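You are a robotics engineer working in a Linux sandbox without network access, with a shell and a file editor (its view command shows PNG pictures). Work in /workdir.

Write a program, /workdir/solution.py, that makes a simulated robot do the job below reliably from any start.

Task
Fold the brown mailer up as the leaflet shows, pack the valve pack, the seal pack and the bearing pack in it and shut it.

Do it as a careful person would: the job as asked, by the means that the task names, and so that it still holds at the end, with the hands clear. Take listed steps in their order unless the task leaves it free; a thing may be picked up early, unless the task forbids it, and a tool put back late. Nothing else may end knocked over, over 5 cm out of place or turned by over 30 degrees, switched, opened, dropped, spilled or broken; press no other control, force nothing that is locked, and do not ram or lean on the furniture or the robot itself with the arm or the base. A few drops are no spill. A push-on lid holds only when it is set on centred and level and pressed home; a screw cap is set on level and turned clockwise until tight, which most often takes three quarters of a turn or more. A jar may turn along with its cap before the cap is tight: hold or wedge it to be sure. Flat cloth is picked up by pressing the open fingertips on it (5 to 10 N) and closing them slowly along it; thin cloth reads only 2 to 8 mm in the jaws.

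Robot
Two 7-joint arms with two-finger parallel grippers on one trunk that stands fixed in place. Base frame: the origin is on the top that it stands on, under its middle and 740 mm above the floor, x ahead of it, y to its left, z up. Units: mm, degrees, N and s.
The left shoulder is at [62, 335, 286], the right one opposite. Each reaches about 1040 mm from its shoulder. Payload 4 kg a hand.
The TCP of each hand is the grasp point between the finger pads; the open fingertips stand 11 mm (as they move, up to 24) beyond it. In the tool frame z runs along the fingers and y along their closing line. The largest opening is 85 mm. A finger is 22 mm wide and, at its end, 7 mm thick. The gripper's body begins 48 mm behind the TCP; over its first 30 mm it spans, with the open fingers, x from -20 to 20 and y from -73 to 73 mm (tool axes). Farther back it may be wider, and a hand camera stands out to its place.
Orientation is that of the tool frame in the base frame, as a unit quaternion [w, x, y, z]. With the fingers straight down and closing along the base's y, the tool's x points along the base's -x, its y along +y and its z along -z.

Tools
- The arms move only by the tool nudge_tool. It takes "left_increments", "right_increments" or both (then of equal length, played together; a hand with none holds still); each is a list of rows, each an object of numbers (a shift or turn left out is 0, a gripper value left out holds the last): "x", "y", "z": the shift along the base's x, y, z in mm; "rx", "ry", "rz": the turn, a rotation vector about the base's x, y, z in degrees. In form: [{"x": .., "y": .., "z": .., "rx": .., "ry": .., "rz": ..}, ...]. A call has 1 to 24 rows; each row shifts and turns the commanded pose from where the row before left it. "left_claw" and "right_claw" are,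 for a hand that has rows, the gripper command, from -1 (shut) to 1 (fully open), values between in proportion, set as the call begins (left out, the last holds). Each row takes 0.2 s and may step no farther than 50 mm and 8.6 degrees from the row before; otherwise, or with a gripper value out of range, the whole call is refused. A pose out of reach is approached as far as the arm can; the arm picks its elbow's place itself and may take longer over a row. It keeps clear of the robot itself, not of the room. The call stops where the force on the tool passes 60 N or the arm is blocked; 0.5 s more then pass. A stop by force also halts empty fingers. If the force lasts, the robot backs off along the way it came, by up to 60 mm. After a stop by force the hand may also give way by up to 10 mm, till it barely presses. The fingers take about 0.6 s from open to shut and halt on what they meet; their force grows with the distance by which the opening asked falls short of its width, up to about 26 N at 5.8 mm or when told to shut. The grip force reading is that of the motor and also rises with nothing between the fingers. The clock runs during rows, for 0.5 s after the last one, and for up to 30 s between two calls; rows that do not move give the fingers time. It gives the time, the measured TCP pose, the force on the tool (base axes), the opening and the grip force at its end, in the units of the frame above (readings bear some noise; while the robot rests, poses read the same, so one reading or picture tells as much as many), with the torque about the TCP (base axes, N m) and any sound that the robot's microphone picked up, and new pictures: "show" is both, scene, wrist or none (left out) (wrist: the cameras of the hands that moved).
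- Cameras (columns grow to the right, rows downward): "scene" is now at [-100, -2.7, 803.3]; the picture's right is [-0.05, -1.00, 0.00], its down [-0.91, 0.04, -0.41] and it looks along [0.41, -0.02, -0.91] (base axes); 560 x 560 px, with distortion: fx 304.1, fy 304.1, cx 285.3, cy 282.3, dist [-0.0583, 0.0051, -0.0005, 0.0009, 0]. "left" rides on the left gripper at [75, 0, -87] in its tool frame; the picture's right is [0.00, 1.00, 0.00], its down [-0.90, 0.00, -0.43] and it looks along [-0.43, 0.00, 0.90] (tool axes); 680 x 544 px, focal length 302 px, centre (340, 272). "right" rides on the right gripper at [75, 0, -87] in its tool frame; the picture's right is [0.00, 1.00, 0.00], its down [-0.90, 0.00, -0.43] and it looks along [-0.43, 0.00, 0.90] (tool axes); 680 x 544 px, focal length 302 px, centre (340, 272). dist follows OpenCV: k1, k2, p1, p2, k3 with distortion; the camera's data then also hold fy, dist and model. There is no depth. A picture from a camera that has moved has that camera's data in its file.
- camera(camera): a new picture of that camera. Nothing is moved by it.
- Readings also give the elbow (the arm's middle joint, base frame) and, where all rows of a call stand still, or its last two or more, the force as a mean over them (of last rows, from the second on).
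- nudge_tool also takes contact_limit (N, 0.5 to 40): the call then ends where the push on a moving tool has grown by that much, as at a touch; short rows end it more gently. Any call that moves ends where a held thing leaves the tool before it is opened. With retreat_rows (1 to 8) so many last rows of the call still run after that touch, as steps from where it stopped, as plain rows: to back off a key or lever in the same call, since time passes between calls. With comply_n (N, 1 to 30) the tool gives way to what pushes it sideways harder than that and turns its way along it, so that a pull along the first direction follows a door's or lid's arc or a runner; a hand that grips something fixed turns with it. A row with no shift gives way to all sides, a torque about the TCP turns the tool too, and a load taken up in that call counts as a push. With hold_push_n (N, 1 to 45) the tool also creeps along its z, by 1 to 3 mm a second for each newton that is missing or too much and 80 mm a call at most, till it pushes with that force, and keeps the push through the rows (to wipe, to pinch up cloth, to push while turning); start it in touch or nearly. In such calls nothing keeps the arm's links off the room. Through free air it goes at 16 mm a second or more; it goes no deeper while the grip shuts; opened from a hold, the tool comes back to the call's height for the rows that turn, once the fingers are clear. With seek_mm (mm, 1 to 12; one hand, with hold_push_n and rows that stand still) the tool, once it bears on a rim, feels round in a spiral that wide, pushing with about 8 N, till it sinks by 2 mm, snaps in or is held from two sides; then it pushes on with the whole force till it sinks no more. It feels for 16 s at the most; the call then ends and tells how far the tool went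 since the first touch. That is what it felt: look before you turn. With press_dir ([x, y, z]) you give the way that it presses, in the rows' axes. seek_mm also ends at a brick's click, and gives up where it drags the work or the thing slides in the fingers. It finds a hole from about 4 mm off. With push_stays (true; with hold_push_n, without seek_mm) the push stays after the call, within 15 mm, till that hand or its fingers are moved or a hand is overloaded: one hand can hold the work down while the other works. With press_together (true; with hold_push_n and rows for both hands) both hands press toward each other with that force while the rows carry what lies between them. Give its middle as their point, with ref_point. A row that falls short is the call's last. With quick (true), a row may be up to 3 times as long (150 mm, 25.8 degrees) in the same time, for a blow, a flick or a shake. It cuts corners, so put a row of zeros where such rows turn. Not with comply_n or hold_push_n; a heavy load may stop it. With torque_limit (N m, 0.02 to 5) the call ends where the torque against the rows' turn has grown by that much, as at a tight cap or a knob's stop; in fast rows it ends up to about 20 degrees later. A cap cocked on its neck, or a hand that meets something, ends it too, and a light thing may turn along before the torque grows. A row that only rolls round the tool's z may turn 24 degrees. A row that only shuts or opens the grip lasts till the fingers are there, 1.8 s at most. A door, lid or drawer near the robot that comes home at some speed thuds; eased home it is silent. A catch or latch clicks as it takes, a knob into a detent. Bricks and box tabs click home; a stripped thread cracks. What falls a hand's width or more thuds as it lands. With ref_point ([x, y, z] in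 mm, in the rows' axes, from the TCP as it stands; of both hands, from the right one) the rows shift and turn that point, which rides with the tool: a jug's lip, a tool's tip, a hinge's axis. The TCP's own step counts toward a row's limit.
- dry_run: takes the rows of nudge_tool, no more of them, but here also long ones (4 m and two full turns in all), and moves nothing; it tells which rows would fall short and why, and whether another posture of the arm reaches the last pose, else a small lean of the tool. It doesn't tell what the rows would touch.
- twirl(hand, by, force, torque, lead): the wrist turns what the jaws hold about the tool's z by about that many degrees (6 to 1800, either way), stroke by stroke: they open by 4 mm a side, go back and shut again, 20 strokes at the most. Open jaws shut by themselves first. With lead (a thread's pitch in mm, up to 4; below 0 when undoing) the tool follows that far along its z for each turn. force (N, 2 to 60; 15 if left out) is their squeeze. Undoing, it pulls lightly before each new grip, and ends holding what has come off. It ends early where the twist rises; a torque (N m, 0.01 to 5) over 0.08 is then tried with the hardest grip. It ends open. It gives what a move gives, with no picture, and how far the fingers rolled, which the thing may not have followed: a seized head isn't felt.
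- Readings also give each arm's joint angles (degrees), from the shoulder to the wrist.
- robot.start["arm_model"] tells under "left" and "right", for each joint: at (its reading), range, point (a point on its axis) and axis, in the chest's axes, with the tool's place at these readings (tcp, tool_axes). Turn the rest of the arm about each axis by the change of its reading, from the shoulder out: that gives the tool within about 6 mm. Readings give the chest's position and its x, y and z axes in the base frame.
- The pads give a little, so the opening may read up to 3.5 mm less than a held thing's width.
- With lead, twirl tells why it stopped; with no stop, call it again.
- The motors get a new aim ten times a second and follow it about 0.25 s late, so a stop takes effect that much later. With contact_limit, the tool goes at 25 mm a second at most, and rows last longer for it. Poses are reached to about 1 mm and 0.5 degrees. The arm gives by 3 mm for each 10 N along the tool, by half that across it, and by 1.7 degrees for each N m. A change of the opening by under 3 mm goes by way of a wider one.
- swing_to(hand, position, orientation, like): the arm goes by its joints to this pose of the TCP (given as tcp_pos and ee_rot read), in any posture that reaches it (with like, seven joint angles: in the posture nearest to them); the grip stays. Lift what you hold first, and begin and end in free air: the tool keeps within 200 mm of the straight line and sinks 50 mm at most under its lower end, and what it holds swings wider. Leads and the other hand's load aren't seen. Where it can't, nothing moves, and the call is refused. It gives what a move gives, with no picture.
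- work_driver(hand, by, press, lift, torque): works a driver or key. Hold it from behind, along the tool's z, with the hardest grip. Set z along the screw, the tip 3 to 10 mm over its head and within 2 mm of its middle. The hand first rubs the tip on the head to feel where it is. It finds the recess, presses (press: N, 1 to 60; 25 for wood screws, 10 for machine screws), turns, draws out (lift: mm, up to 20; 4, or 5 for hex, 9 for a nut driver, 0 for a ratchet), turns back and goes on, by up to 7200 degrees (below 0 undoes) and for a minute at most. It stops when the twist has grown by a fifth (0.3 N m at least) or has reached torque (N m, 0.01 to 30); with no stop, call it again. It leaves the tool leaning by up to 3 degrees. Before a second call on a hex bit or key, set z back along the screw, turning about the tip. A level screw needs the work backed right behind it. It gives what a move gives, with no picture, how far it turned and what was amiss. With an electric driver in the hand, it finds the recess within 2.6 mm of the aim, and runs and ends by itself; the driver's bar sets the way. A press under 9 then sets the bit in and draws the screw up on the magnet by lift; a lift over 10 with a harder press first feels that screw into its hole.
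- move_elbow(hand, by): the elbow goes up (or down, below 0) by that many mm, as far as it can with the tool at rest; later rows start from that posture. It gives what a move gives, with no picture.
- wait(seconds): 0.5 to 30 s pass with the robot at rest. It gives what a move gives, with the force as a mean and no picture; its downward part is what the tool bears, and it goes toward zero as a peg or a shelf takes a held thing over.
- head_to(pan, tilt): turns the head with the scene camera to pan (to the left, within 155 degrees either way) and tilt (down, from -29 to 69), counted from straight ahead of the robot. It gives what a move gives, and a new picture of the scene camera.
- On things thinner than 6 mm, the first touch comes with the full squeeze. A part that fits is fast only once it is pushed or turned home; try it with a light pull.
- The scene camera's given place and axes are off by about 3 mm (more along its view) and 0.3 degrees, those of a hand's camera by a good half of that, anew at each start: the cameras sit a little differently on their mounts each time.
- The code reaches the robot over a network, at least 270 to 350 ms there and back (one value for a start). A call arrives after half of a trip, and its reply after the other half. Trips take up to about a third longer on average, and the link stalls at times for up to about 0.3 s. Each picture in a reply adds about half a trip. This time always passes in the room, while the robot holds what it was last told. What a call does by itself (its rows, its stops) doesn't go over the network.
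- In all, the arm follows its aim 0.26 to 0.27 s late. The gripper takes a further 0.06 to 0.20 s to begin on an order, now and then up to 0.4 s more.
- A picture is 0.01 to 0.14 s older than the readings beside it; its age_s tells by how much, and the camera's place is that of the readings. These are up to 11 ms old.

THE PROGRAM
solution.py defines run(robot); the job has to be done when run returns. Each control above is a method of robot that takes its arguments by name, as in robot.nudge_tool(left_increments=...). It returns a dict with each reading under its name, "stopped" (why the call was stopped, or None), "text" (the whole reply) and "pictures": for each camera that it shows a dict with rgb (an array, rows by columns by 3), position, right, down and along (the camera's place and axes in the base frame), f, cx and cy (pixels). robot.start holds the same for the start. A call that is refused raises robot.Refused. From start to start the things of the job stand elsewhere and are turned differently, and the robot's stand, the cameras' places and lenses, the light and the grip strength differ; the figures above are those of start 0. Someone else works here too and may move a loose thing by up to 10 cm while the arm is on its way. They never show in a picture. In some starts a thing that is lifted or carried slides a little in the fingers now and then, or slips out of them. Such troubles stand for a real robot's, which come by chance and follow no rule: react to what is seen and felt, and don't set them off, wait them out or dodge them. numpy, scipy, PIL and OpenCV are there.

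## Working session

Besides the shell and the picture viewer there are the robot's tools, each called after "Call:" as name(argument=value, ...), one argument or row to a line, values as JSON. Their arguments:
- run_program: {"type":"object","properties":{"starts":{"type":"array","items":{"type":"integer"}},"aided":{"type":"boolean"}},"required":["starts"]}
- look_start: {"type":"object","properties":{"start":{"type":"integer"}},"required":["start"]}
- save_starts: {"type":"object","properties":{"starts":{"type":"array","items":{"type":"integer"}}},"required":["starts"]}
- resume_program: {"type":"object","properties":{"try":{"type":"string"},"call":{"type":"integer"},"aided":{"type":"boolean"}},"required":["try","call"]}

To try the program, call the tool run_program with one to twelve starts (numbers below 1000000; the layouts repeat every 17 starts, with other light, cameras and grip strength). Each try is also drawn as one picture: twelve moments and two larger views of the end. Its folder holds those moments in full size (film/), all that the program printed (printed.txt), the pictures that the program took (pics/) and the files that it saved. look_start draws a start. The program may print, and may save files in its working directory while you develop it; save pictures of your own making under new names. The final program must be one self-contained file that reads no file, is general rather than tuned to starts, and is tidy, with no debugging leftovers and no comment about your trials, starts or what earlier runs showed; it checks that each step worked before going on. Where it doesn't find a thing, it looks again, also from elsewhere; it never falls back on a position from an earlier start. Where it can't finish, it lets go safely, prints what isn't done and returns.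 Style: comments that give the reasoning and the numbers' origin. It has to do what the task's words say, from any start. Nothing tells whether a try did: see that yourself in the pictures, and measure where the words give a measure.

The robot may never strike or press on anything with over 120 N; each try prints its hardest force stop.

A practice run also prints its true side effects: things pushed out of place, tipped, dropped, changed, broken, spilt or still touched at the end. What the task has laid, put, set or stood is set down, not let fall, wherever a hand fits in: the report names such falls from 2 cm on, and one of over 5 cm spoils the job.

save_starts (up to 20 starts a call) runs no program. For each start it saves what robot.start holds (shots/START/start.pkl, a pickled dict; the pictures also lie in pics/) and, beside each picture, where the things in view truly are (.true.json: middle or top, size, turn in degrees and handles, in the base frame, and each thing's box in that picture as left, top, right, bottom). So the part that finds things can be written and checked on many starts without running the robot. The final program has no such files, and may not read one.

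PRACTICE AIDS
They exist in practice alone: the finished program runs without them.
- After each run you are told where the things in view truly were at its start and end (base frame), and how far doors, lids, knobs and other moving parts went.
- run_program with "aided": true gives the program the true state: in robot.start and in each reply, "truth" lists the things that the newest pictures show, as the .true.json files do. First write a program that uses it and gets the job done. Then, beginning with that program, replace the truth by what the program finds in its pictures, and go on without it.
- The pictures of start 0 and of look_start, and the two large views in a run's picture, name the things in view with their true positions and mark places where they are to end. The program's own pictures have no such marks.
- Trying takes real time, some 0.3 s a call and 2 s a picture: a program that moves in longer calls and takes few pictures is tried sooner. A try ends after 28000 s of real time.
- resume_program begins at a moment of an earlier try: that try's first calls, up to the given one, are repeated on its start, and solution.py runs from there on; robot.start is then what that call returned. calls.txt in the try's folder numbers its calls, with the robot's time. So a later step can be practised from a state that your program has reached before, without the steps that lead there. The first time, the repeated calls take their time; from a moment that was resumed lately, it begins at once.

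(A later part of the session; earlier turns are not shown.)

Call:
run_program(
  starts=[85,86,87,88,90,91,92,95,96,98,100,101],
  aided=false,
)

```text
start 85: the program ran to its end; ended at 882 s after 452 calls; force stops 0; side effects: none; picture: runs/058_start85/film.png
truly, at the start (base frame, mm): brown mailer middle [254.0, -21.0, 2.0], turned 81.0 degrees; valve pack middle [294.0, -363.0, 10.0], turned 155.0 degrees; brown mailer inside top [250.0, -20.0, 3.0], turned 81.0 degrees; seal pack middle [110.0, -218.0, 9.0], turned 10.0 degrees; bearing pack middle [166.0, 316.0, 9.0], turned 117.0 degrees; brown mailer left front ear middle [330.0, -168.0, 2.0], turned to -0.0 degrees (shut 90.0, open 0.0); brown mailer right front ear middle [370.0, 98.0, 2.0], turned to -0.0 degrees (shut 90.0, open 0.0); brown mailer front wall middle [351.0, -35.0, 2.0], turned to 0.0 degrees (shut 90.0, open 0.0); brown mailer left inner wall middle [223.0, -228.0, 2.0], turned to 0.0 degrees (shut 90.0, open 0.0); brown mailer left wall top middle [228.0, -194.0, 2.0], turned to 0.0 degrees (shut 90.0, open 0.0); brown mailer right outer wall middle [275.0, 118.0, 2.0], turned to 0.0 degrees (shut 90.0, open 0.0); brown mailer left outer wall middle [233.0, -159.0, 2.0], turned to 0.0 degrees (shut 90.0, open 0.0); brown mailer right wall top middle [280.0, 152.0, 2.0], turned to 0.0 degrees (shut 90.0, open 0.0); brown mailer right inner wall middle [285.0, 186.0, 2.0], turned to 0.0 degrees (shut 90.0, open 0.0)
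truly, at the end (base frame, mm): brown mailer middle [338.0, -3.0, 2.0], turned 89.0 degrees; brown mailer right wall top middle [339.0, 103.0, 65.0], turned to 87.6 degrees (shut 90.0, open 0.0); brown mailer left wall top middle [336.0, -108.0, 64.0], turned to 92.3 degrees (shut 90.0, open 0.0); brown mailer left front ear middle [373.0, -108.0, 31.0], turned to 89.6 degrees (shut 90.0, open 0.0); brown mailer right outer wall middle [339.0, 106.0, 33.0], turned to 89.6 degrees (shut 90.0, open 0.0); brown mailer left outer wall middle [336.0, -111.0, 33.0], turned to 89.6 degrees (shut 90.0, open 0.0); brown mailer right inner wall middle [339.0, 99.0, 34.0], turned to 91.8 degrees (shut 90.0, open 0.0); brown mailer right lid wing middle [333.0, 92.0, 39.0], turned to 95.6 degrees (shut 90.0, open 0.0); brown mailer left inner wall middle [337.0, -104.0, 33.0], turned to 87.0 degrees (shut 90.0, open 0.0); brown mailer left lid wing middle [331.0, -97.0, 39.0], turned to 96.8 degrees (shut 90.0, open 0.0); brown mailer right back ear middle [300.0, 103.0, 34.0], turned to 89.5 degrees (shut 90.0, open 0.0); brown mailer lid middle [332.0, -2.0, 62.0], turned to 96.2 degrees (shut 90.0, open 0.0); brown mailer front wall middle [404.0, -3.0, 33.0], turned to 90.8 degrees (shut 90.0, open 0.0); brown mailer tuck flap middle [399.0, -3.0, 32.0], turned to 82.8 degrees (shut 90.0, open 0.0); brown mailer back wall middle [269.0, -2.0, 33.0], turned to 85.8 degrees (shut 90.0, open 0.0)
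truly, parts that move: brown mailer left front ear turns from 90 (shut) to 0 (open) degrees: -0 at the start, -4.7 to 143.8 on the way, 89.6 at the end; brown mailer right front ear turns from 90 (shut) to 0 (open) degrees: -0 at the start, -4.7 to 144.8 on the way, 89.6 at the end; brown mailer front wall turns from 90 (shut) to 0 (open) degrees: 0 at the start, -38.8 to 137.1 on the way, 90.8 at the end; brown mailer left inner wall turns from 90 (shut) to 0 (open) degrees: 0 at the start, 0 to 139.6 on the way, 87 at the end; brown mailer left wall top turns from 90 (shut) to 0 (open) degrees: 0 at the start, -1.2 to 94.2 on the way, 92.3 at the end; brown mailer right outer wall turns from 90 (shut) to 0 (open) degrees: 0 at the start, -1.5 to 95.1 on the way, 89.6 at the end; brown mailer left outer wall turns from 90 (shut) to 0 (open) degrees: 0 at the start, -1.6 to 96.4 on the way, 89.6 at the end; brown mailer right wall top turns from 90 (shut) to 0 (open) degrees: 0 at the start, -1.6 to 89.1 on the way, 87.6 at the end
carry_seal_berths carry_bearing_berths fold_wing_1 fold_wing_-1 bend_tuck_folding push_lid shut stand_back [452 881s] cpu 85

start 86: the program ran to its end; ended at 826 s after 430 calls; force stops 0; side effects: none; picture: runs/058_start86/film.png
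truly, at the start (base frame, mm): brown mailer middle [286.0, 82.0, 2.0], turned 69.0 degrees; valve pack middle [308.0, -263.0, 10.0], turned 145.0 degrees; brown mailer inside top [282.0, 84.0, 3.0], turned 69.0 degrees; seal pack middle [124.0, -247.0, 9.0], turned -170.0 degrees; bearing pack middle [226.0, 462.0, 9.0], turned -44.0 degrees; brown mailer left front ear middle [327.0, -79.0, 2.0], turned to -0.0 degrees (shut 90.0, open 0.0); brown mailer front wall middle [377.0, 46.0, 2.0], turned to 0.0 degrees (shut 90.0, open 0.0); brown mailer left outer wall middle [235.0, -48.0, 2.0], turned to 0.0 degrees (shut 90.0, open 0.0); brown mailer left wall top middle [222.0, -80.0, 2.0], turned to 0.0 degrees (shut 90.0, open 0.0); brown mailer left inner wall middle [210.0, -112.0, 2.0], turned to 0.0 degrees (shut 90.0, open 0.0); brown mailer right inner wall middle [363.0, 277.0, 2.0], turned to 0.0 degrees (shut 90.0, open 0.0); brown mailer right wall top middle [350.0, 245.0, 2.0], turned to 0.0 degrees (shut 90.0, open 0.0); brown mailer right front ear middle [426.0, 172.0, 2.0], turned to -0.0 degrees (shut 90.0, open 0.0); brown mailer right outer wall middle [337.0, 213.0, 2.0], turned to 0.0 degrees (shut 90.0, open 0.0); brown mailer right back ear middle [246.0, 243.0, 2.0], turned to 0.0 degrees (shut 90.0, open 0.0); brown mailer left back ear middle [147.0, -8.0, 2.0], turned to 0.0 degrees (shut 90.0, open 0.0)
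truly, at the end (base frame, mm): brown mailer right wall top middle [340.0, 108.0, 65.0], turned to 89.7 degrees (shut 90.0, open 0.0); brown mailer left wall top middle [341.0, -102.0, 65.0], turned to 86.3 degrees (shut 90.0, open 0.0); brown mailer right front ear middle [377.0, 108.0, 32.0], turned to 89.6 degrees (shut 90.0, open 0.0); brown mailer right outer wall middle [340.0, 112.0, 33.0], turned to 89.6 degrees (shut 90.0, open 0.0); brown mailer right lid wing middle [340.0, 97.0, 39.0], turned to 96.7 degrees (shut 90.0, open 0.0); brown mailer left outer wall middle [341.0, -106.0, 33.0], turned to 89.6 degrees (shut 90.0, open 0.0); brown mailer right inner wall middle [340.0, 104.0, 34.0], turned to 89.7 degrees (shut 90.0, open 0.0); brown mailer left lid wing middle [341.0, -91.0, 39.0], turned to 98.1 degrees (shut 90.0, open 0.0); brown mailer left inner wall middle [341.0, -98.0, 34.0], turned to 93.0 degrees (shut 90.0, open 0.0); brown mailer lid middle [339.0, 3.0, 62.0], turned to 91.8 degrees (shut 90.0, open 0.0); brown mailer front wall middle [407.0, 3.0, 33.0], turned to 90.1 degrees (shut 90.0, open 0.0); brown mailer tuck flap middle [404.0, 3.0, 32.0], turned to 87.8 degrees (shut 90.0, open 0.0); brown mailer back wall middle [274.0, 3.0, 33.0], turned to 90.2 degrees (shut 90.0, open 0.0)
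truly, parts that move: brown mailer left front ear turns from 90 (shut) to 0 (open) degrees: -0 at the start, -3.6 to 143.3 on the way, 90 at the end; brown mailer front wall turns from 90 (shut) to 0 (open) degrees: 0 at the start, -38.7 to 136.4 on the way, 90.1 at the end; brown mailer left outer wall turns from 90 (shut) to 0 (open) degrees: 0 at the start, -1.1 to 96.8 on the way, 89.6 at the end; brown mailer left wall top turns from 90 (shut) to 0 (open) degrees: 0 at the start, -1.5 to 87.7 on the way, 86.3 at the end; brown mailer left inner wall turns from 90 (shut) to 0 (open) degrees: 0 at the start, 0 to 135.3 on the way, 93 at the end; brown mailer right inner wall turns from 90 (shut) to 0 (open) degrees: 0 at the start, 0 to 139 on the way, 89.7 at the end; brown mailer right wall top turns from 90 (shut) to 0 (open) degrees: 0 at the start, -1.4 to 90.6 on the way, 89.7 at the end; brown mailer right front ear turns from 90 (shut) to 0 (open) degrees: -0 at the start, -3.6 to 140.8 on the way, 89.6 at the end
carry_seal_berths carry_bearing_berths fold_wing_1 fold_wing_-1 bend_tuck_folding push_lid shut stand_back [430 826s] cpu 89

start 87: the program ran to its end; ended at 796 s after 404 calls; force stops 0; side effects: none; picture: runs/058_start87/film.png
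truly, at the start (base frame, mm): brown mailer middle [258.0, -68.0, 2.0], turned 55.0 degrees; valve pack middle [274.0, -342.0, 10.0], turned -24.0 degrees; brown mailer inside top [255.0, -65.0, 3.0], turned 55.0 degrees; seal pack middle [16.0, -231.0, 9.0], turned -80.0 degrees; bearing pack middle [165.0, 264.0, 9.0], turned 178.0 degrees; brown mailer right front ear middle [415.0, -12.0, 2.0], turned to -0.0 degrees (shut 90.0, open 0.0); brown mailer right outer wall middle [338.0, 47.0, 2.0], turned to 0.0 degrees (shut 90.0, open 0.0); brown mailer right wall top middle [358.0, 76.0, 2.0], turned to 0.0 degrees (shut 90.0, open 0.0); brown mailer front wall middle [339.0, -123.0, 2.0], turned to 0.0 degrees (shut 90.0, open 0.0); brown mailer right inner wall middle [378.0, 104.0, 2.0], turned to 0.0 degrees (shut 90.0, open 0.0); brown mailer right back ear middle [256.0, 98.0, 2.0], turned to 0.0 degrees (shut 90.0, open 0.0); brown mailer back wall middle [178.0, -12.0, 2.0], turned to -0.0 degrees (shut 90.0, open 0.0); brown mailer left front ear middle [261.0, -233.0, 2.0], turned to -0.0 degrees (shut 90.0, open 0.0); brown mailer left outer wall middle [179.0, -183.0, 2.0], turned to 0.0 degrees (shut 90.0, open 0.0); brown mailer right lid wing middle [166.0, 143.0, 2.0], turned to 0.0 degrees (shut 90.0, open 0.0); brown mailer lid middle [99.0, 43.0, 2.0], turned to -0.0 degrees (shut 90.0, open 0.0)
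truly, at the end (base frame, mm): brown mailer middle [340.0, 1.0, 2.0], turned 91.0 degrees; brown mailer left wall top middle [341.0, -104.0, 65.0], turned to 80.1 degrees (shut 90.0, open 0.0); brown mailer right wall top middle [338.0, 107.0, 65.0], turned to 89.3 degrees (shut 90.0, open 0.0); brown mailer left front ear middle [377.0, -103.0, 31.0], turned to 89.6 degrees (shut 90.0, open 0.0); brown mailer right outer wall middle [338.0, 110.0, 33.0], turned to 89.6 degrees (shut 90.0, open 0.0); brown mailer left outer wall middle [341.0, -107.0, 33.0], turned to 89.6 degrees (shut 90.0, open 0.0); brown mailer left inner wall middle [341.0, -100.0, 35.0], turned to 99.2 degrees (shut 90.0, open 0.0); brown mailer right inner wall middle [339.0, 103.0, 34.0], turned to 90.1 degrees (shut 90.0, open 0.0); brown mailer right lid wing middle [333.0, 96.0, 39.0], turned to 94.9 degrees (shut 90.0, open 0.0); brown mailer right back ear middle [300.0, 106.0, 34.0], turned to 89.5 degrees (shut 90.0, open 0.0); brown mailer lid middle [334.0, 1.0, 62.0], turned to 96.1 degrees (shut 90.0, open 0.0); brown mailer front wall middle [406.0, 2.0, 33.0], turned to 90.9 degrees (shut 90.0, open 0.0); brown mailer tuck flap middle [401.0, 2.0, 32.0], turned to 82.9 degrees (shut 90.0, open 0.0); brown mailer back wall middle [271.0, 0.0, 33.0], turned to 85.9 degrees (shut 90.0, open 0.0)
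truly, parts that move: brown mailer right front ear turns from 90 (shut) to 0 (open) degrees: -0 at the start, -4.8 to 143.6 on the way, 89.6 at the end; brown mailer right outer wall turns from 90 (shut) to 0 (open) degrees: 0 at the start, -1.9 to 94.8 on the way, 89.6 at the end; brown mailer right wall top turns from 90 (shut) to 0 (open) degrees: 0 at the start, -1.5 to 90 on the way, 89.3 at the end; brown mailer front wall turns from 90 (shut) to 0 (open) degrees: 0 at the start, -39.4 to 137.1 on the way, 90.9 at the end; brown mailer right inner wall turns from 90 (shut) to 0 (open) degrees: 0 at the start, 0 to 139.5 on the way, 90.1 at the end; brown mailer right back ear turns from 90 (shut) to 0 (open) degrees: 0 at the start, -0.8 to 149.6 on the way, 89.5 at the end; brown mailer back wall turns from 90 (shut) to 0 (open) degrees: -0 at the start, -0.1 to 137.4 on the way, 85.9 at the end; brown mailer left front ear turns from 90 (shut) to 0 (open) degrees: -0 at the start, -4.8 to 145.4 on the way, 89.6 at the end
carry_seal_berths carry_bearing_berths fold_wing_1 fold_wing_-1 bend_tuck_folding push_lid shut stand_back [404 796s] cpu 82

start 88: the program ran to its end; ended at 917 s after 471 calls; force stops 0; side effects: none; picture: runs/058_start88/film.png
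truly, at the start (base frame, mm): brown mailer middle [221.0, 333.0, 2.0], turned 111.0 degrees; valve pack middle [210.0, -64.0, 10.0], turned 154.0 degrees; brown mailer inside top [218.0, 331.0, 3.0], turned 111.0 degrees; seal pack middle [130.0, 55.0, 9.0], turned 161.0 degrees; bearing pack middle [66.0, 654.0, 9.0], turned 27.0 degrees; brown mailer left inner wall middle [297.0, 138.0, 2.0], turned to 0.0 degrees (shut 90.0, open 0.0); brown mailer left wall top middle [285.0, 170.0, 2.0], turned to 0.0 degrees (shut 90.0, open 0.0); brown mailer left outer wall middle [272.0, 202.0, 2.0], turned to 0.0 degrees (shut 90.0, open 0.0); brown mailer left front ear middle [360.0, 242.0, 2.0], turned to -0.0 degrees (shut 90.0, open 0.0); brown mailer right front ear middle [262.0, 493.0, 2.0], turned to -0.0 degrees (shut 90.0, open 0.0); brown mailer left back ear middle [180.0, 172.0, 2.0], turned to 0.0 degrees (shut 90.0, open 0.0); brown mailer front wall middle [312.0, 368.0, 2.0], turned to 0.0 degrees (shut 90.0, open 0.0); brown mailer right outer wall middle [170.0, 463.0, 2.0], turned to 0.0 degrees (shut 90.0, open 0.0); brown mailer left lid wing middle [83.0, 149.0, 2.0], turned to 0.0 degrees (shut 90.0, open 0.0)
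truly, at the end (base frame, mm): brown mailer middle [341.0, 3.0, 2.0], turned 90.0 degrees; brown mailer right wall top middle [342.0, 108.0, 65.0], turned to 86.5 degrees (shut 90.0, open 0.0); brown mailer left wall top middle [341.0, -102.0, 65.0], turned to 86.8 degrees (shut 90.0, open 0.0); brown mailer right front ear middle [379.0, 108.0, 32.0], turned to 89.6 degrees (shut 90.0, open 0.0); brown mailer left front ear middle [377.0, -102.0, 32.0], turned to 89.6 degrees (shut 90.0, open 0.0); brown mailer right outer wall middle [342.0, 112.0, 33.0], turned to 89.6 degrees (shut 90.0, open 0.0); brown mailer right inner wall middle [342.0, 104.0, 34.0], turned to 92.8 degrees (shut 90.0, open 0.0); brown mailer right lid wing middle [338.0, 97.0, 39.0], turned to 97.1 degrees (shut 90.0, open 0.0); brown mailer left outer wall middle [341.0, -106.0, 33.0], turned to 89.6 degrees (shut 90.0, open 0.0); brown mailer left inner wall middle [341.0, -98.0, 34.0], turned to 92.6 degrees (shut 90.0, open 0.0); brown mailer left lid wing middle [336.0, -91.0, 39.0], turned to 97.7 degrees (shut 90.0, open 0.0); brown mailer right back ear middle [304.0, 108.0, 34.0], turned to 89.6 degrees (shut 90.0, open 0.0); brown mailer lid middle [336.0, 3.0, 62.0], turned to 95.5 degrees (shut 90.0, open 0.0); brown mailer front wall middle [408.0, 2.0, 33.0], turned to 90.4 degrees (shut 90.0, open 0.0); brown mailer tuck flap middle [403.0, 3.0, 32.0], turned to 83.6 degrees (shut 90.0, open 0.0); brown mailer back wall middle [273.0, 4.0, 33.0], turned to 86.5 degrees (shut 90.0, open 0.0)
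truly, parts that move: brown mailer left inner wall turns from 90 (shut) to 0 (open) degrees: 0 at the start, 0 to 134.4 on the way, 92.6 at the end; brown mailer left wall top turns from 90 (shut) to 0 (open) degrees: 0 at the start, -1.6 to 88.4 on the way, 86.8 at the end; brown mailer left outer wall turns from 90 (shut) to 0 (open) degrees: 0 at the start, -1.6 to 96.2 on the way, 89.6 at the end; brown mailer left front ear turns from 90 (shut) to 0 (open) degrees: -0 at the start, -4.9 to 145.2 on the way, 89.6 at the end; brown mailer right front ear turns from 90 (shut) to 0 (open) degrees: -0 at the start, -4.9 to 143.3 on the way, 89.6 at the end; brown mailer left back ear turns from 90 (shut) to 0 (open) degrees: 0 at the start, 0 to 151.7 on the way, 90 at the end; brown mailer front wall turns from 90 (shut) to 0 (open) degrees: 0 at the start, -38.4 to 137.2 on the way, 90.4 at the end; brown mailer right outer wall turns from 90 (shut) to 0 (open) degrees: 0 at the start, -1.6 to 95.4 on the way, 89.6 at the end
carry_seal_berths carry_bearing_berths fold_wing_1 fold_wing_-1 bend_tuck_folding push_lid shut stand_back [471 917s] cpu 92

start 90: the program ran to its end; ended at 821 s after 572 calls; force stops 0; side effects: none; picture: runs/058_start90/film.png
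truly, at the start (base frame, mm): brown mailer middle [253.0, 398.0, 2.0], turned -160.0 degrees; valve pack middle [508.0, 626.0, 10.0], turned -87.0 degrees; brown mailer inside top [254.0, 394.0, 3.0], turned -160.0 degrees; seal pack middle [574.0, 382.0, 9.0], turned -91.0 degrees; bearing pack middle [90.0, 158.0, 9.0], turned 1.0 degrees; leaflet middle [526.0, 15.0, 133.0], turned -129.0 degrees; brown mailer tuck flap middle [351.0, 128.0, 2.0], turned to -0.0 degrees (shut 90.0, open 0.0); brown mailer left lid wing middle [433.0, 254.0, 2.0], turned to 0.0 degrees (shut 90.0, open 0.0); brown mailer left outer wall middle [385.0, 445.0, 2.0], turned to 0.0 degrees (shut 90.0, open 0.0); brown mailer left wall top middle [417.0, 457.0, 2.0], turned to 0.0 degrees (shut 90.0, open 0.0); brown mailer lid middle [319.0, 215.0, 2.0], turned to -0.0 degrees (shut 90.0, open 0.0); brown mailer left front ear middle [347.0, 535.0, 2.0], turned to -0.0 degrees (shut 90.0, open 0.0); brown mailer left inner wall middle [450.0, 469.0, 2.0], turned to 0.0 degrees (shut 90.0, open 0.0); brown mailer left back ear middle [413.0, 353.0, 2.0], turned to 0.0 degrees (shut 90.0, open 0.0); brown mailer front wall middle [220.0, 490.0, 2.0], turned to 0.0 degrees (shut 90.0, open 0.0); brown mailer back wall middle [286.0, 306.0, 2.0], turned to -0.0 degrees (shut 90.0, open 0.0)
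truly, at the end (base frame, mm): brown mailer middle [303.0, 241.0, 2.0], turned 65.0 degrees; valve pack middle [537.0, 684.0, 10.0], turned -144.0 degrees; brown mailer inside top [299.0, 243.0, 3.0], turned 65.0 degrees; bearing pack middle [156.0, -81.0, 9.0], turned 103.0 degrees; brown mailer left back ear middle [213.0, 160.0, 39.0], turned to 77.6 degrees (shut 90.0, open 0.0); brown mailer lid middle [207.0, 285.0, 123.0], turned to -0.4 degrees (shut 90.0, open 0.0); brown mailer left front ear middle [301.0, 118.0, 40.0], turned to 74.3 degrees (shut 90.0, open 0.0); brown mailer back wall middle [234.0, 273.0, 32.0], turned to 72.5 degrees (shut 90.0, open 0.0); brown mailer front wall middle [373.0, 209.0, 31.0], turned to 70.6 degrees (shut 90.0, open 0.0); brown mailer left lid wing middle [157.0, 176.0, 125.0], turned to 0.7 degrees (shut 90.0, open 0.0); brown mailer right front ear middle [395.0, 323.0, 40.0], turned to 75.1 degrees (shut 90.0, open 0.0); brown mailer left outer wall middle [245.0, 114.0, 2.0], turned to 0.1 degrees (shut 90.0, open 0.0); brown mailer right inner wall middle [386.0, 422.0, 25.0], turned to 49.2 degrees (shut 90.0, open 0.0); brown mailer tuck flap middle [182.0, 297.0, 212.0], turned to 0.0 degrees (shut 90.0, open 0.0); brown mailer left wall top middle [230.0, 82.0, 2.0], turned to -0.0 degrees (shut 90.0, open 0.0); brown mailer right back ear middle [306.0, 361.0, 39.0], turned to 79.4 degrees (shut 90.0, open 0.0)
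truly, parts that move: brown mailer tuck flap turns from 90 (shut) to 0 (open) degrees: -0 at the start, -0 to -0 on the way, 0 at the end; brown mailer left lid wing turns from 90 (shut) to 0 (open) degrees: 0 at the start, 0 to 0.8 on the way, 0.7 at the end; brown mailer left outer wall turns from 90 (shut) to 0 (open) degrees: 0 at the start, -0.3 to 0.6 on the way, 0.1 at the end; brown mailer left wall top turns from 90 (shut) to 0 (open) degrees: 0 at the start, 0 to 0 on the way, -0 at the end; brown mailer lid turns from 90 (shut) to 0 (open) degrees: -0 at the start, -0.4 to 3.9 on the way, -0.4 at the end; brown mailer left front ear turns from 90 (shut) to 0 (open) degrees: -0 at the start, -4.8 to 141.2 on the way, 74.3 at the end; brown mailer left inner wall turns from 90 (shut) to 0 (open) degrees: 0 at the start, 0 to 0 on the way, -0 at the end; brown mailer left back ear turns from 90 (shut) to 0 (open) degrees: 0 at the start, 0 to 147.3 on the way, 77.6 at the end
Stopped: an outer wall does not stay up. Not done: raise the outer walls; roll the inner walls into their slots; pack the three packs; fold the lid's wings and tuck flap; shut the lid.
!!(the arms find no way to work together)@350 bend_outer_lifting_1 !!(the arms find no way to work together)@416 bend_outer_lifting_1 !!(the arms find no way to work together)@482 bend_outer_lifting_1 !!(the arms find no way to work together)@548 stand_back [572 821s] cpu 68

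start 91: the program ran to its end; ended at 961 s after 489 calls; force stops 0; side effects: none; picture: runs/058_start91/film.png
truly, at the start (base frame, mm): brown mailer middle [128.0, -138.0, 2.0], turned -92.0 degrees; valve pack middle [91.0, 211.0, 10.0], turned 97.0 degrees; brown mailer inside top [132.0, -139.0, 3.0], turned -92.0 degrees; seal pack middle [377.0, 52.0, 9.0], turned 171.0 degrees; bearing pack middle [250.0, -430.0, 9.0], turned 32.0 degrees; brown mailer left lid wing middle [328.0, -24.0, 2.0], turned to 0.0 degrees (shut 90.0, open 0.0); leaflet middle [572.0, -74.0, 133.0], turned -90.0 degrees; brown mailer tuck flap middle [415.0, -148.0, 2.0], turned to -0.0 degrees (shut 90.0, open 0.0); brown mailer lid middle [322.0, -145.0, 2.0], turned to -0.0 degrees (shut 90.0, open 0.0); brown mailer left back ear middle [229.0, -7.0, 2.0], turned to 0.0 degrees (shut 90.0, open 0.0); brown mailer back wall middle [226.0, -142.0, 2.0], turned to -0.0 degrees (shut 90.0, open 0.0); brown mailer left outer wall middle [133.0, 2.0, 2.0], turned to 0.0 degrees (shut 90.0, open 0.0); brown mailer right lid wing middle [320.0, -265.0, 2.0], turned to 0.0 degrees (shut 90.0, open 0.0); brown mailer left wall top middle [134.0, 36.0, 2.0], turned to 0.0 degrees (shut 90.0, open 0.0); brown mailer left inner wall middle [135.0, 71.0, 2.0], turned to 0.0 degrees (shut 90.0, open 0.0); brown mailer right back ear middle [220.0, -276.0, 2.0], turned to 0.0 degrees (shut 90.0, open 0.0)
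truly, at the end (base frame, mm): brown mailer middle [317.0, 42.0, 2.0], turned 77.0 degrees; brown mailer right wall top middle [341.0, 144.0, 65.0], turned to 86.4 degrees (shut 90.0, open 0.0); leaflet middle [572.0, -74.0, 133.0], turned -90.0 degrees; brown mailer right outer wall middle [341.0, 148.0, 33.0], turned to 89.6 degrees (shut 90.0, open 0.0); brown mailer right inner wall middle [340.0, 141.0, 34.0], turned to 93.0 degrees (shut 90.0, open 0.0); brown mailer left wall top middle [294.0, -61.0, 65.0], turned to 87.1 degrees (shut 90.0, open 0.0); brown mailer lid middle [313.0, 43.0, 62.0], turned to 94.8 degrees (shut 90.0, open 0.0); brown mailer front wall middle [382.0, 27.0, 33.0], turned to 90.7 degrees (shut 90.0, open 0.0); brown mailer tuck flap middle [378.0, 28.0, 32.0], turned to 84.4 degrees (shut 90.0, open 0.0); brown mailer left outer wall middle [293.0, -64.0, 33.0], turned to 89.6 degrees (shut 90.0, open 0.0); brown mailer left inner wall middle [295.0, -57.0, 34.0], turned to 92.3 degrees (shut 90.0, open 0.0); brown mailer left lid wing middle [292.0, -51.0, 39.0], turned to 93.1 degrees (shut 90.0, open 0.0); brown mailer back wall middle [251.0, 57.0, 33.0], turned to 87.2 degrees (shut 90.0, open 0.0)
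truly, parts that move: brown mailer left lid wing turns from 90 (shut) to 0 (open) degrees: 0 at the start, 0 to 163.1 on the way, 93.1 at the end; brown mailer tuck flap turns from 90 (shut) to 0 (open) degrees: -0 at the start, -0.3 to 108 on the way, 84.4 at the end; brown mailer lid turns from 90 (shut) to 0 (open) degrees: -0 at the start, -13.1 to 94.9 on the way, 94.8 at the end; brown mailer left back ear turns from 90 (shut) to 0 (open) degrees: 0 at the start, 0 to 149.9 on the way, 89.6 at the end; brown mailer back wall turns from 90 (shut) to 0 (open) degrees: -0 at the start, -0 to 137.4 on the way, 87.2 at the end; brown mailer left outer wall turns from 90 (shut) to 0 (open) degrees: 0 at the start, -0.1 to 97.7 on the way, 89.6 at the end; brown mailer right lid wing turns from 90 (shut) to 0 (open) degrees: 0 at the start, 0 to 162.7 on the way, 93.2 at the end; brown mailer left wall top turns from 90 (shut) to 0 (open) degrees: 0 at the start, -1.4 to 89 on the way, 87.1 at the end
carry_seal_berths carry_bearing_berths fold_wing_1 fold_wing_-1 bend_tuck_folding push_lid shut stand_back [489 961s] cpu 157

start 92: the program ran to its end; ended at 921 s after 488 calls; force stops 0; side effects: none; picture: runs/058_start92/film.png
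truly, at the start (base frame, mm): brown mailer middle [198.0, 139.0, 2.0], turned 110.0 degrees; valve pack middle [143.0, -157.0, 10.0], turned 176.0 degrees; brown mailer inside top [194.0, 137.0, 3.0], turned 110.0 degrees; seal pack middle [272.0, -175.0, 9.0], turned 134.0 degrees; bearing pack middle [249.0, 392.0, 9.0], turned -139.0 degrees; brown mailer left front ear middle [335.0, 46.0, 2.0], turned to -0.0 degrees (shut 90.0, open 0.0); brown mailer left inner wall middle [271.0, -57.0, 2.0], turned to 0.0 degrees (shut 90.0, open 0.0); brown mailer left wall top middle [259.0, -25.0, 2.0], turned to 0.0 degrees (shut 90.0, open 0.0); brown mailer left outer wall middle [247.0, 8.0, 2.0], turned to 0.0 degrees (shut 90.0, open 0.0); brown mailer front wall middle [289.0, 173.0, 2.0], turned to 0.0 degrees (shut 90.0, open 0.0); brown mailer left back ear middle [154.0, -21.0, 2.0], turned to 0.0 degrees (shut 90.0, open 0.0); brown mailer back wall middle [106.0, 105.0, 2.0], turned to 0.0 degrees (shut 90.0, open 0.0); brown mailer right front ear middle [241.0, 299.0, 2.0], turned to -0.0 degrees (shut 90.0, open 0.0); brown mailer left lid wing middle [56.0, -43.0, 2.0], turned to 0.0 degrees (shut 90.0, open 0.0)
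truly, at the end (base frame, mm): brown mailer middle [331.0, 9.0, 2.0], turned 91.0 degrees; brown mailer right wall top middle [329.0, 115.0, 65.0], turned to 85.0 degrees (shut 90.0, open 0.0); brown mailer left wall top middle [334.0, -96.0, 65.0], turned to 85.6 degrees (shut 90.0, open 0.0); brown mailer right front ear middle [366.0, 115.0, 32.0], turned to 89.6 degrees (shut 90.0, open 0.0); brown mailer right outer wall middle [329.0, 118.0, 33.0], turned to 89.6 degrees (shut 90.0, open 0.0); brown mailer left front ear middle [370.0, -95.0, 32.0], turned to 89.6 degrees (shut 90.0, open 0.0); brown mailer right inner wall middle [329.0, 111.0, 34.0], turned to 94.3 degrees (shut 90.0, open 0.0); brown mailer right lid wing middle [325.0, 104.0, 39.0], turned to 95.2 degrees (shut 90.0, open 0.0); brown mailer left outer wall middle [334.0, -99.0, 33.0], turned to 89.6 degrees (shut 90.0, open 0.0); brown mailer left inner wall middle [334.0, -92.0, 34.0], turned to 93.7 degrees (shut 90.0, open 0.0); brown mailer right back ear middle [291.0, 114.0, 33.0], turned to 89.6 degrees (shut 90.0, open 0.0); brown mailer lid middle [327.0, 9.0, 62.0], turned to 95.0 degrees (shut 90.0, open 0.0); brown mailer front wall middle [398.0, 11.0, 33.0], turned to 89.7 degrees (shut 90.0, open 0.0); brown mailer tuck flap middle [393.0, 11.0, 32.0], turned to 84.2 degrees (shut 90.0, open 0.0); brown mailer back wall middle [263.0, 8.0, 33.0], turned to 87.1 degrees (shut 90.0, open 0.0)
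truly, parts that move: brown mailer left front ear turns from 90 (shut) to 0 (open) degrees: -0 at the start, -2.9 to 143.2 on the way, 89.6 at the end; brown mailer left inner wall turns from 90 (shut) to 0 (open) degrees: 0 at the start, 0 to 139.2 on the way, 93.7 at the end; brown mailer left wall top turns from 90 (shut) to 0 (open) degrees: 0 at the start, -1.4 to 87.1 on the way, 85.6 at the end; brown mailer left outer wall turns from 90 (shut) to 0 (open) degrees: 0 at the start, -2 to 95 on the way, 89.6 at the end; brown mailer front wall turns from 90 (shut) to 0 (open) degrees: 0 at the start, -39 to 135.9 on the way, 89.7 at the end; brown mailer left back ear turns from 90 (shut) to 0 (open) degrees: 0 at the start, -0.6 to 150.2 on the way, 90 at the end; brown mailer back wall turns from 90 (shut) to 0 (open) degrees: 0 at the start, -0.4 to 137.7 on the way, 87.1 at the end; brown mailer right front ear turns from 90 (shut) to 0 (open) degrees: -0 at the start, -2.9 to 140.1 on the way, 89.6 at the end
carry_seal_berths carry_bearing_berths fold_wing_1 fold_wing_-1 bend_tuck_folding push_lid shut stand_back [488 921s] cpu 89

start 95: the program ran to its end; ended at 1085 s after 526 calls; force stops 0; side effects: none; picture: runs/058_start95/film.png
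truly, at the start (base frame, mm): brown mailer middle [185.0, -153.0, 2.0], turned -85.0 degrees; valve pack middle [43.0, 184.0, 10.0], turned -47.0 degrees; brown mailer inside top [189.0, -153.0, 3.0], turned -85.0 degrees; seal pack middle [245.0, 156.0, 9.0], turned 175.0 degrees; bearing pack middle [254.0, -447.0, 9.0], turned -15.0 degrees; leaflet middle [602.0, -231.0, 133.0], turned -93.0 degrees; brown mailer tuck flap middle [472.0, -128.0, 2.0], turned to -0.0 degrees (shut 90.0, open 0.0); brown mailer left lid wing middle [370.0, -16.0, 2.0], turned to 0.0 degrees (shut 90.0, open 0.0); brown mailer lid middle [379.0, -136.0, 2.0], turned to -0.0 degrees (shut 90.0, open 0.0); brown mailer right inner wall middle [204.0, -362.0, 2.0], turned to 0.0 degrees (shut 90.0, open 0.0); brown mailer right lid wing middle [391.0, -256.0, 2.0], turned to 0.0 degrees (shut 90.0, open 0.0); brown mailer right back ear middle [294.0, -279.0, 2.0], turned to 0.0 degrees (shut 90.0, open 0.0); brown mailer right wall top middle [201.0, -328.0, 2.0], turned to 0.0 degrees (shut 90.0, open 0.0); brown mailer left back ear middle [270.0, -11.0, 2.0], turned to 0.0 degrees (shut 90.0, open 0.0); brown mailer back wall middle [283.0, -145.0, 2.0], turned to -0.0 degrees (shut 90.0, open 0.0); brown mailer right outer wall middle [198.0, -293.0, 2.0], turned to 0.0 degrees (shut 90.0, open 0.0)
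truly, at the end (base frame, mm): leaflet middle [602.0, -231.0, 133.0], turned -93.0 degrees; brown mailer right wall top middle [339.0, 109.0, 65.0], turned to 87.6 degrees (shut 90.0, open 0.0); brown mailer left wall top middle [341.0, -102.0, 65.0], turned to 89.5 degrees (shut 90.0, open 0.0); brown mailer right outer wall middle [339.0, 112.0, 33.0], turned to 89.6 degrees (shut 90.0, open 0.0); brown mailer right lid wing middle [336.0, 99.0, 39.0], turned to 94.0 degrees (shut 90.0, open 0.0); brown mailer right inner wall middle [339.0, 105.0, 34.0], turned to 91.7 degrees (shut 90.0, open 0.0); brown mailer left outer wall middle [341.0, -105.0, 33.0], turned to 89.6 degrees (shut 90.0, open 0.0); brown mailer left inner wall middle [341.0, -98.0, 34.0], turned to 89.8 degrees (shut 90.0, open 0.0); brown mailer left lid wing middle [338.0, -90.0, 39.0], turned to 98.4 degrees (shut 90.0, open 0.0); brown mailer lid middle [337.0, 4.0, 62.0], turned to 93.2 degrees (shut 90.0, open 0.0); brown mailer front wall middle [406.0, 4.0, 33.0], turned to 90.8 degrees (shut 90.0, open 0.0); brown mailer tuck flap middle [402.0, 4.0, 32.0], turned to 86.2 degrees (shut 90.0, open 0.0); brown mailer back wall middle [272.0, 3.0, 33.0], turned to 88.8 degrees (shut 90.0, open 0.0)
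truly, parts that move: brown mailer tuck flap turns from 90 (shut) to 0 (open) degrees: -0 at the start, -2.3 to 108.7 on the way, 86.2 at the end; brown mailer left lid wing turns from 90 (shut) to 0 (open) degrees: 0 at the start, -0.1 to 164.7 on the way, 98.4 at the end; brown mailer lid turns from 90 (shut) to 0 (open) degrees: -0 at the start, -9.7 to 93.2 on the way, 93.2 at the end; brown mailer right inner wall turns from 90 (shut) to 0 (open) degrees: 0 at the start, 0 to 138.6 on the way, 91.7 at the end; brown mailer right lid wing turns from 90 (shut) to 0 (open) degrees: 0 at the start, -0.1 to 157.5 on the way, 94 at the end; brown mailer right back ear turns from 90 (shut) to 0 (open) degrees: 0 at the start, -0.9 to 149.4 on the way, 89.6 at the end; brown mailer right wall top turns from 90 (shut) to 0 (open) degrees: 0 at the start, -1.4 to 89.1 on the way, 87.6 at the end; brown mailer left back ear turns from 90 (shut) to 0 (open) degrees: 0 at the start, -0.7 to 151.5 on the way, 90 at the end
carry_seal_berths carry_bearing_berths fold_wing_1 fold_wing_-1 bend_tuck_folding push_lid shut stand_back [526 1085s] cpu 214

start 96: the program ran to its end; ended at 945 s after 517 calls; force stops 0; side effects: none; picture: runs/058_start96/film.png
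truly, at the start (base frame, mm): brown mailer middle [233.0, -239.0, 2.0], turned 81.0 degrees; valve pack middle [247.0, -588.0, 10.0], turned -51.0 degrees; brown mailer inside top [229.0, -238.0, 3.0], turned 81.0 degrees; seal pack middle [-7.0, -600.0, 9.0], turned 140.0 degrees; bearing pack middle [121.0, 103.0, 9.0], turned 162.0 degrees; brown mailer right front ear middle [349.0, -121.0, 2.0], turned to -0.0 degrees (shut 90.0, open 0.0); brown mailer left front ear middle [307.0, -387.0, 2.0], turned to -0.0 degrees (shut 90.0, open 0.0); brown mailer right wall top middle [260.0, -66.0, 2.0], turned to 0.0 degrees (shut 90.0, open 0.0); brown mailer right inner wall middle [266.0, -32.0, 2.0], turned to 0.0 degrees (shut 90.0, open 0.0); brown mailer right outer wall middle [255.0, -100.0, 2.0], turned to 0.0 degrees (shut 90.0, open 0.0); brown mailer front wall middle [329.0, -254.0, 2.0], turned to 0.0 degrees (shut 90.0, open 0.0); brown mailer left inner wall middle [200.0, -445.0, 2.0], turned to 0.0 degrees (shut 90.0, open 0.0); brown mailer left wall top middle [205.0, -411.0, 2.0], turned to 0.0 degrees (shut 90.0, open 0.0); brown mailer left outer wall middle [211.0, -377.0, 2.0], turned to 0.0 degrees (shut 90.0, open 0.0); brown mailer right back ear middle [158.0, -90.0, 2.0], turned to 0.0 degrees (shut 90.0, open 0.0)
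truly, at the end (base frame, mm): brown mailer middle [316.0, -8.0, 2.0], turned 83.0 degrees; brown mailer right wall top middle [330.0, 96.0, 64.0], turned to 93.1 degrees (shut 90.0, open 0.0); brown mailer left wall top middle [303.0, -113.0, 65.0], turned to 80.1 degrees (shut 90.0, open 0.0); brown mailer right outer wall middle [330.0, 99.0, 33.0], turned to 89.6 degrees (shut 90.0, open 0.0); brown mailer left outer wall middle [302.0, -116.0, 33.0], turned to 89.6 degrees (shut 90.0, open 0.0); brown mailer left inner wall middle [303.0, -109.0, 35.0], turned to 99.1 degrees (shut 90.0, open 0.0); brown mailer left lid wing middle [301.0, -102.0, 39.0], turned to 96.1 degrees (shut 90.0, open 0.0); brown mailer right lid wing middle [326.0, 86.0, 39.0], turned to 95.2 degrees (shut 90.0, open 0.0); brown mailer right inner wall middle [329.0, 92.0, 33.0], turned to 86.3 degrees (shut 90.0, open 0.0); brown mailer front wall middle [382.0, -17.0, 33.0], turned to 90.5 degrees (shut 90.0, open 0.0); brown mailer tuck flap middle [378.0, -16.0, 32.0], turned to 85.6 degrees (shut 90.0, open 0.0); brown mailer lid middle [313.0, -8.0, 62.0], turned to 93.7 degrees (shut 90.0, open 0.0); brown mailer back wall middle [249.0, 0.0, 33.0], turned to 88.3 degrees (shut 90.0, open 0.0)
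truly, parts that move: brown mailer right front ear turns from 90 (shut) to 0 (open) degrees: -0 at the start, -7.5 to 142.3 on the way, 90 at the end; brown mailer left front ear turns from 90 (shut) to 0 (open) degrees: -0 at the start, -7.5 to 144.2 on the way, 89.6 at the end; brown mailer right wall top turns from 90 (shut) to 0 (open) degrees: 0 at the start, -1.6 to 95.2 on the way, 93.1 at the end; brown mailer right inner wall turns from 90 (shut) to 0 (open) degrees: 0 at the start, 0 to 137.2 on the way, 86.3 at the end; brown mailer right outer wall turns from 90 (shut) to 0 (open) degrees: 0 at the start, -1.8 to 95.2 on the way, 89.6 at the end; brown mailer front wall turns from 90 (shut) to 0 (open) degrees: 0 at the start, -39 to 138.5 on the way, 90.5 at the end; brown mailer left inner wall turns from 90 (shut) to 0 (open) degrees: 0 at the start, 0 to 138 on the way, 99.1 at the end; brown mailer left wall top turns from 90 (shut) to 0 (open) degrees: 0 at the start, -1.4 to 81 on the way, 80.1 at the end
carry_bearing_berths fold_wing_1 fold_wing_-1 bend_tuck_folding bend_tuck_folding push_lid shut stand_back [517 945s] cpu 100

start 98: the program ran to its end; ended at 547 s after 290 calls; force stops 0; side effects: none; picture: runs/058_start98/film.png
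truly, at the start (base frame, mm): brown mailer middle [244.0, 449.0, 2.0], turned -147.0 degrees; valve pack middle [528.0, 603.0, 10.0], turned -179.0 degrees; brown mailer inside top [246.0, 446.0, 3.0], turned -147.0 degrees; seal pack middle [533.0, 455.0, 9.0], turned 157.0 degrees; bearing pack middle [167.0, 127.0, 9.0], turned -71.0 degrees; brown mailer left back ear middle [409.0, 441.0, 2.0], turned to 0.0 degrees (shut 90.0, open 0.0); brown mailer left outer wall middle [361.0, 525.0, 2.0], turned to 0.0 degrees (shut 90.0, open 0.0); brown mailer left wall top middle [391.0, 544.0, 2.0], turned to 0.0 degrees (shut 90.0, open 0.0); brown mailer left inner wall middle [420.0, 562.0, 2.0], turned to 0.0 degrees (shut 90.0, open 0.0); brown mailer left lid wing middle [451.0, 350.0, 2.0], turned to 0.0 degrees (shut 90.0, open 0.0); brown mailer back wall middle [297.0, 367.0, 2.0], turned to -0.0 degrees (shut 90.0, open 0.0); brown mailer left front ear middle [305.0, 604.0, 2.0], turned to -0.0 degrees (shut 90.0, open 0.0); leaflet middle [591.0, 112.0, 133.0], turned -123.0 degrees; brown mailer lid middle [349.0, 286.0, 2.0], turned to -0.0 degrees (shut 90.0, open 0.0); brown mailer front wall middle [191.0, 532.0, 2.0], turned to 0.0 degrees (shut 90.0, open 0.0); brown mailer tuck flap middle [399.0, 208.0, 2.0], turned to -0.0 degrees (shut 90.0, open 0.0)
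truly, at the end (base frame, mm): brown mailer middle [358.0, 257.0, 2.0], turned 69.0 degrees; valve pack middle [570.0, 620.0, 10.0], turned -150.0 degrees; brown mailer inside top [355.0, 258.0, 3.0], turned 69.0 degrees; seal pack middle [636.0, 524.0, 9.0], turned -161.0 degrees; bearing pack middle [92.0, 103.0, 9.0], turned -95.0 degrees; brown mailer tuck flap middle [239.0, 302.0, 214.0], turned to 0.0 degrees (shut 90.0, open 0.0); brown mailer lid middle [263.0, 293.0, 125.0], turned to -0.3 degrees (shut 90.0, open 0.0); brown mailer front wall middle [431.0, 229.0, 31.0], turned to 68.9 degrees (shut 90.0, open 0.0); brown mailer right inner wall middle [412.0, 399.0, 82.0], turned to 52.1 degrees (shut 90.0, open 0.0); brown mailer right front ear middle [445.0, 344.0, 40.0], turned to 75.3 degrees (shut 90.0, open 0.0); brown mailer right lid wing middle [305.0, 406.0, 126.0], turned to 0.1 degrees (shut 90.0, open 0.0); leaflet middle [591.0, 112.0, 133.0], turned -123.0 degrees; brown mailer left front ear middle [366.0, 135.0, 40.0], turned to 77.0 degrees (shut 90.0, open 0.0); brown mailer left lid wing middle [220.0, 180.0, 126.0], turned to 0.7 degrees (shut 90.0, open 0.0); brown mailer right wall top middle [413.0, 402.0, 49.0], turned to 0.6 degrees (shut 90.0, open 0.0); brown mailer right back ear middle [354.0, 377.0, 39.0], turned to 78.6 degrees (shut 90.0, open 0.0)
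truly, parts that move: brown mailer left back ear turns from 90 (shut) to 0 (open) degrees: 0 at the start, 0 to 76.4 on the way, 42.7 at the end; brown mailer left outer wall turns from 90 (shut) to 0 (open) degrees: 0 at the start, -0.1 to 9.3 on the way, 0 at the end; brown mailer left wall top turns from 90 (shut) to 0 (open) degrees: 0 at the start, 0 to 12.3 on the way, 0.1 at the end; brown mailer left inner wall turns from 90 (shut) to 0 (open) degrees: 0 at the start, 0 to 97.6 on the way, 47.8 at the end; brown mailer left lid wing turns from 90 (shut) to 0 (open) degrees: 0 at the start, 0 to 0.9 on the way, 0.7 at the end; brown mailer back wall turns from 90 (shut) to 0 (open) degrees: -0 at the start, -0.1 to 137.9 on the way, 74.1 at the end; brown mailer left front ear turns from 90 (shut) to 0 (open) degrees: -0 at the start, -0.6 to 146.4 on the way, 77 at the end; brown mailer lid turns from 90 (shut) to 0 (open) degrees: -0 at the start, -0.4 to 5 on the way, -0.3 at the end
Stopped: an outer wall does not stay up. Not done: raise the outer walls; roll the inner walls into their slots; pack the three packs; fold the lid's wings and tuck flap; shut the lid.
!!(the arms find no way to work together)@276 bend_outer_lifting_-1 !!(the arms find no way to work together)@279 bend_outer_lifting_-1 !!(the arms find no way to work together)@282 bend_outer_lifting_-1 !!(the arms find no way to work together)@285 stand_back [290 547s] cpu 82

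start 100: the program ran to its end; ended at 930 s after 490 calls; force stops 0; side effects: none; picture: runs/058_start100/film.png
truly, at the start (base frame, mm): brown mailer middle [289.0, 193.0, 2.0], turned 108.0 degrees; valve pack middle [64.0, -148.0, 10.0], turned 146.0 degrees; brown mailer inside top [285.0, 192.0, 3.0], turned 108.0 degrees; seal pack middle [316.0, -118.0, 9.0], turned -1.0 degrees; bearing pack middle [224.0, 497.0, 9.0], turned 122.0 degrees; brown mailer left outer wall middle [332.0, 60.0, 2.0], turned to 0.0 degrees (shut 90.0, open 0.0); brown mailer left wall top middle [343.0, 27.0, 2.0], turned to 0.0 degrees (shut 90.0, open 0.0); brown mailer left front ear middle [422.0, 95.0, 2.0], turned to -0.0 degrees (shut 90.0, open 0.0); brown mailer left inner wall middle [353.0, -6.0, 2.0], turned to 0.0 degrees (shut 90.0, open 0.0); brown mailer left back ear middle [238.0, 35.0, 2.0], turned to 0.0 degrees (shut 90.0, open 0.0); brown mailer front wall middle [382.0, 223.0, 2.0], turned to 0.0 degrees (shut 90.0, open 0.0); brown mailer right front ear middle [340.0, 351.0, 2.0], turned to -0.0 degrees (shut 90.0, open 0.0); brown mailer back wall middle [196.0, 163.0, 2.0], turned to -0.0 degrees (shut 90.0, open 0.0); brown mailer right inner wall middle [225.0, 393.0, 2.0], turned to 0.0 degrees (shut 90.0, open 0.0); brown mailer right wall top middle [235.0, 360.0, 2.0], turned to 0.0 degrees (shut 90.0, open 0.0); brown mailer left lid wing middle [139.0, 19.0, 2.0], turned to 0.0 degrees (shut 90.0, open 0.0)
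truly, at the end (base frame, mm): brown mailer right wall top middle [339.0, 107.0, 65.0], turned to 86.3 degrees (shut 90.0, open 0.0); brown mailer left wall top middle [336.0, -103.0, 65.0], turned to 85.0 degrees (shut 90.0, open 0.0); brown mailer left front ear middle [372.0, -104.0, 31.0], turned to 89.6 degrees (shut 90.0, open 0.0); brown mailer right outer wall middle [339.0, 111.0, 33.0], turned to 89.6 degrees (shut 90.0, open 0.0); brown mailer left outer wall middle [336.0, -106.0, 33.0], turned to 89.6 degrees (shut 90.0, open 0.0); brown mailer right inner wall middle [339.0, 103.0, 34.0], turned to 93.1 degrees (shut 90.0, open 0.0); brown mailer right lid wing middle [336.0, 97.0, 39.0], turned to 94.6 degrees (shut 90.0, open 0.0); brown mailer left inner wall middle [336.0, -99.0, 34.0], turned to 94.4 degrees (shut 90.0, open 0.0); brown mailer lid middle [333.0, 2.0, 62.0], turned to 94.2 degrees (shut 90.0, open 0.0); brown mailer front wall middle [404.0, 1.0, 33.0], turned to 90.7 degrees (shut 90.0, open 0.0); brown mailer tuck flap middle [399.0, 1.0, 32.0], turned to 85.1 degrees (shut 90.0, open 0.0); brown mailer back wall middle [270.0, 3.0, 33.0], turned to 87.8 degrees (shut 90.0, open 0.0)
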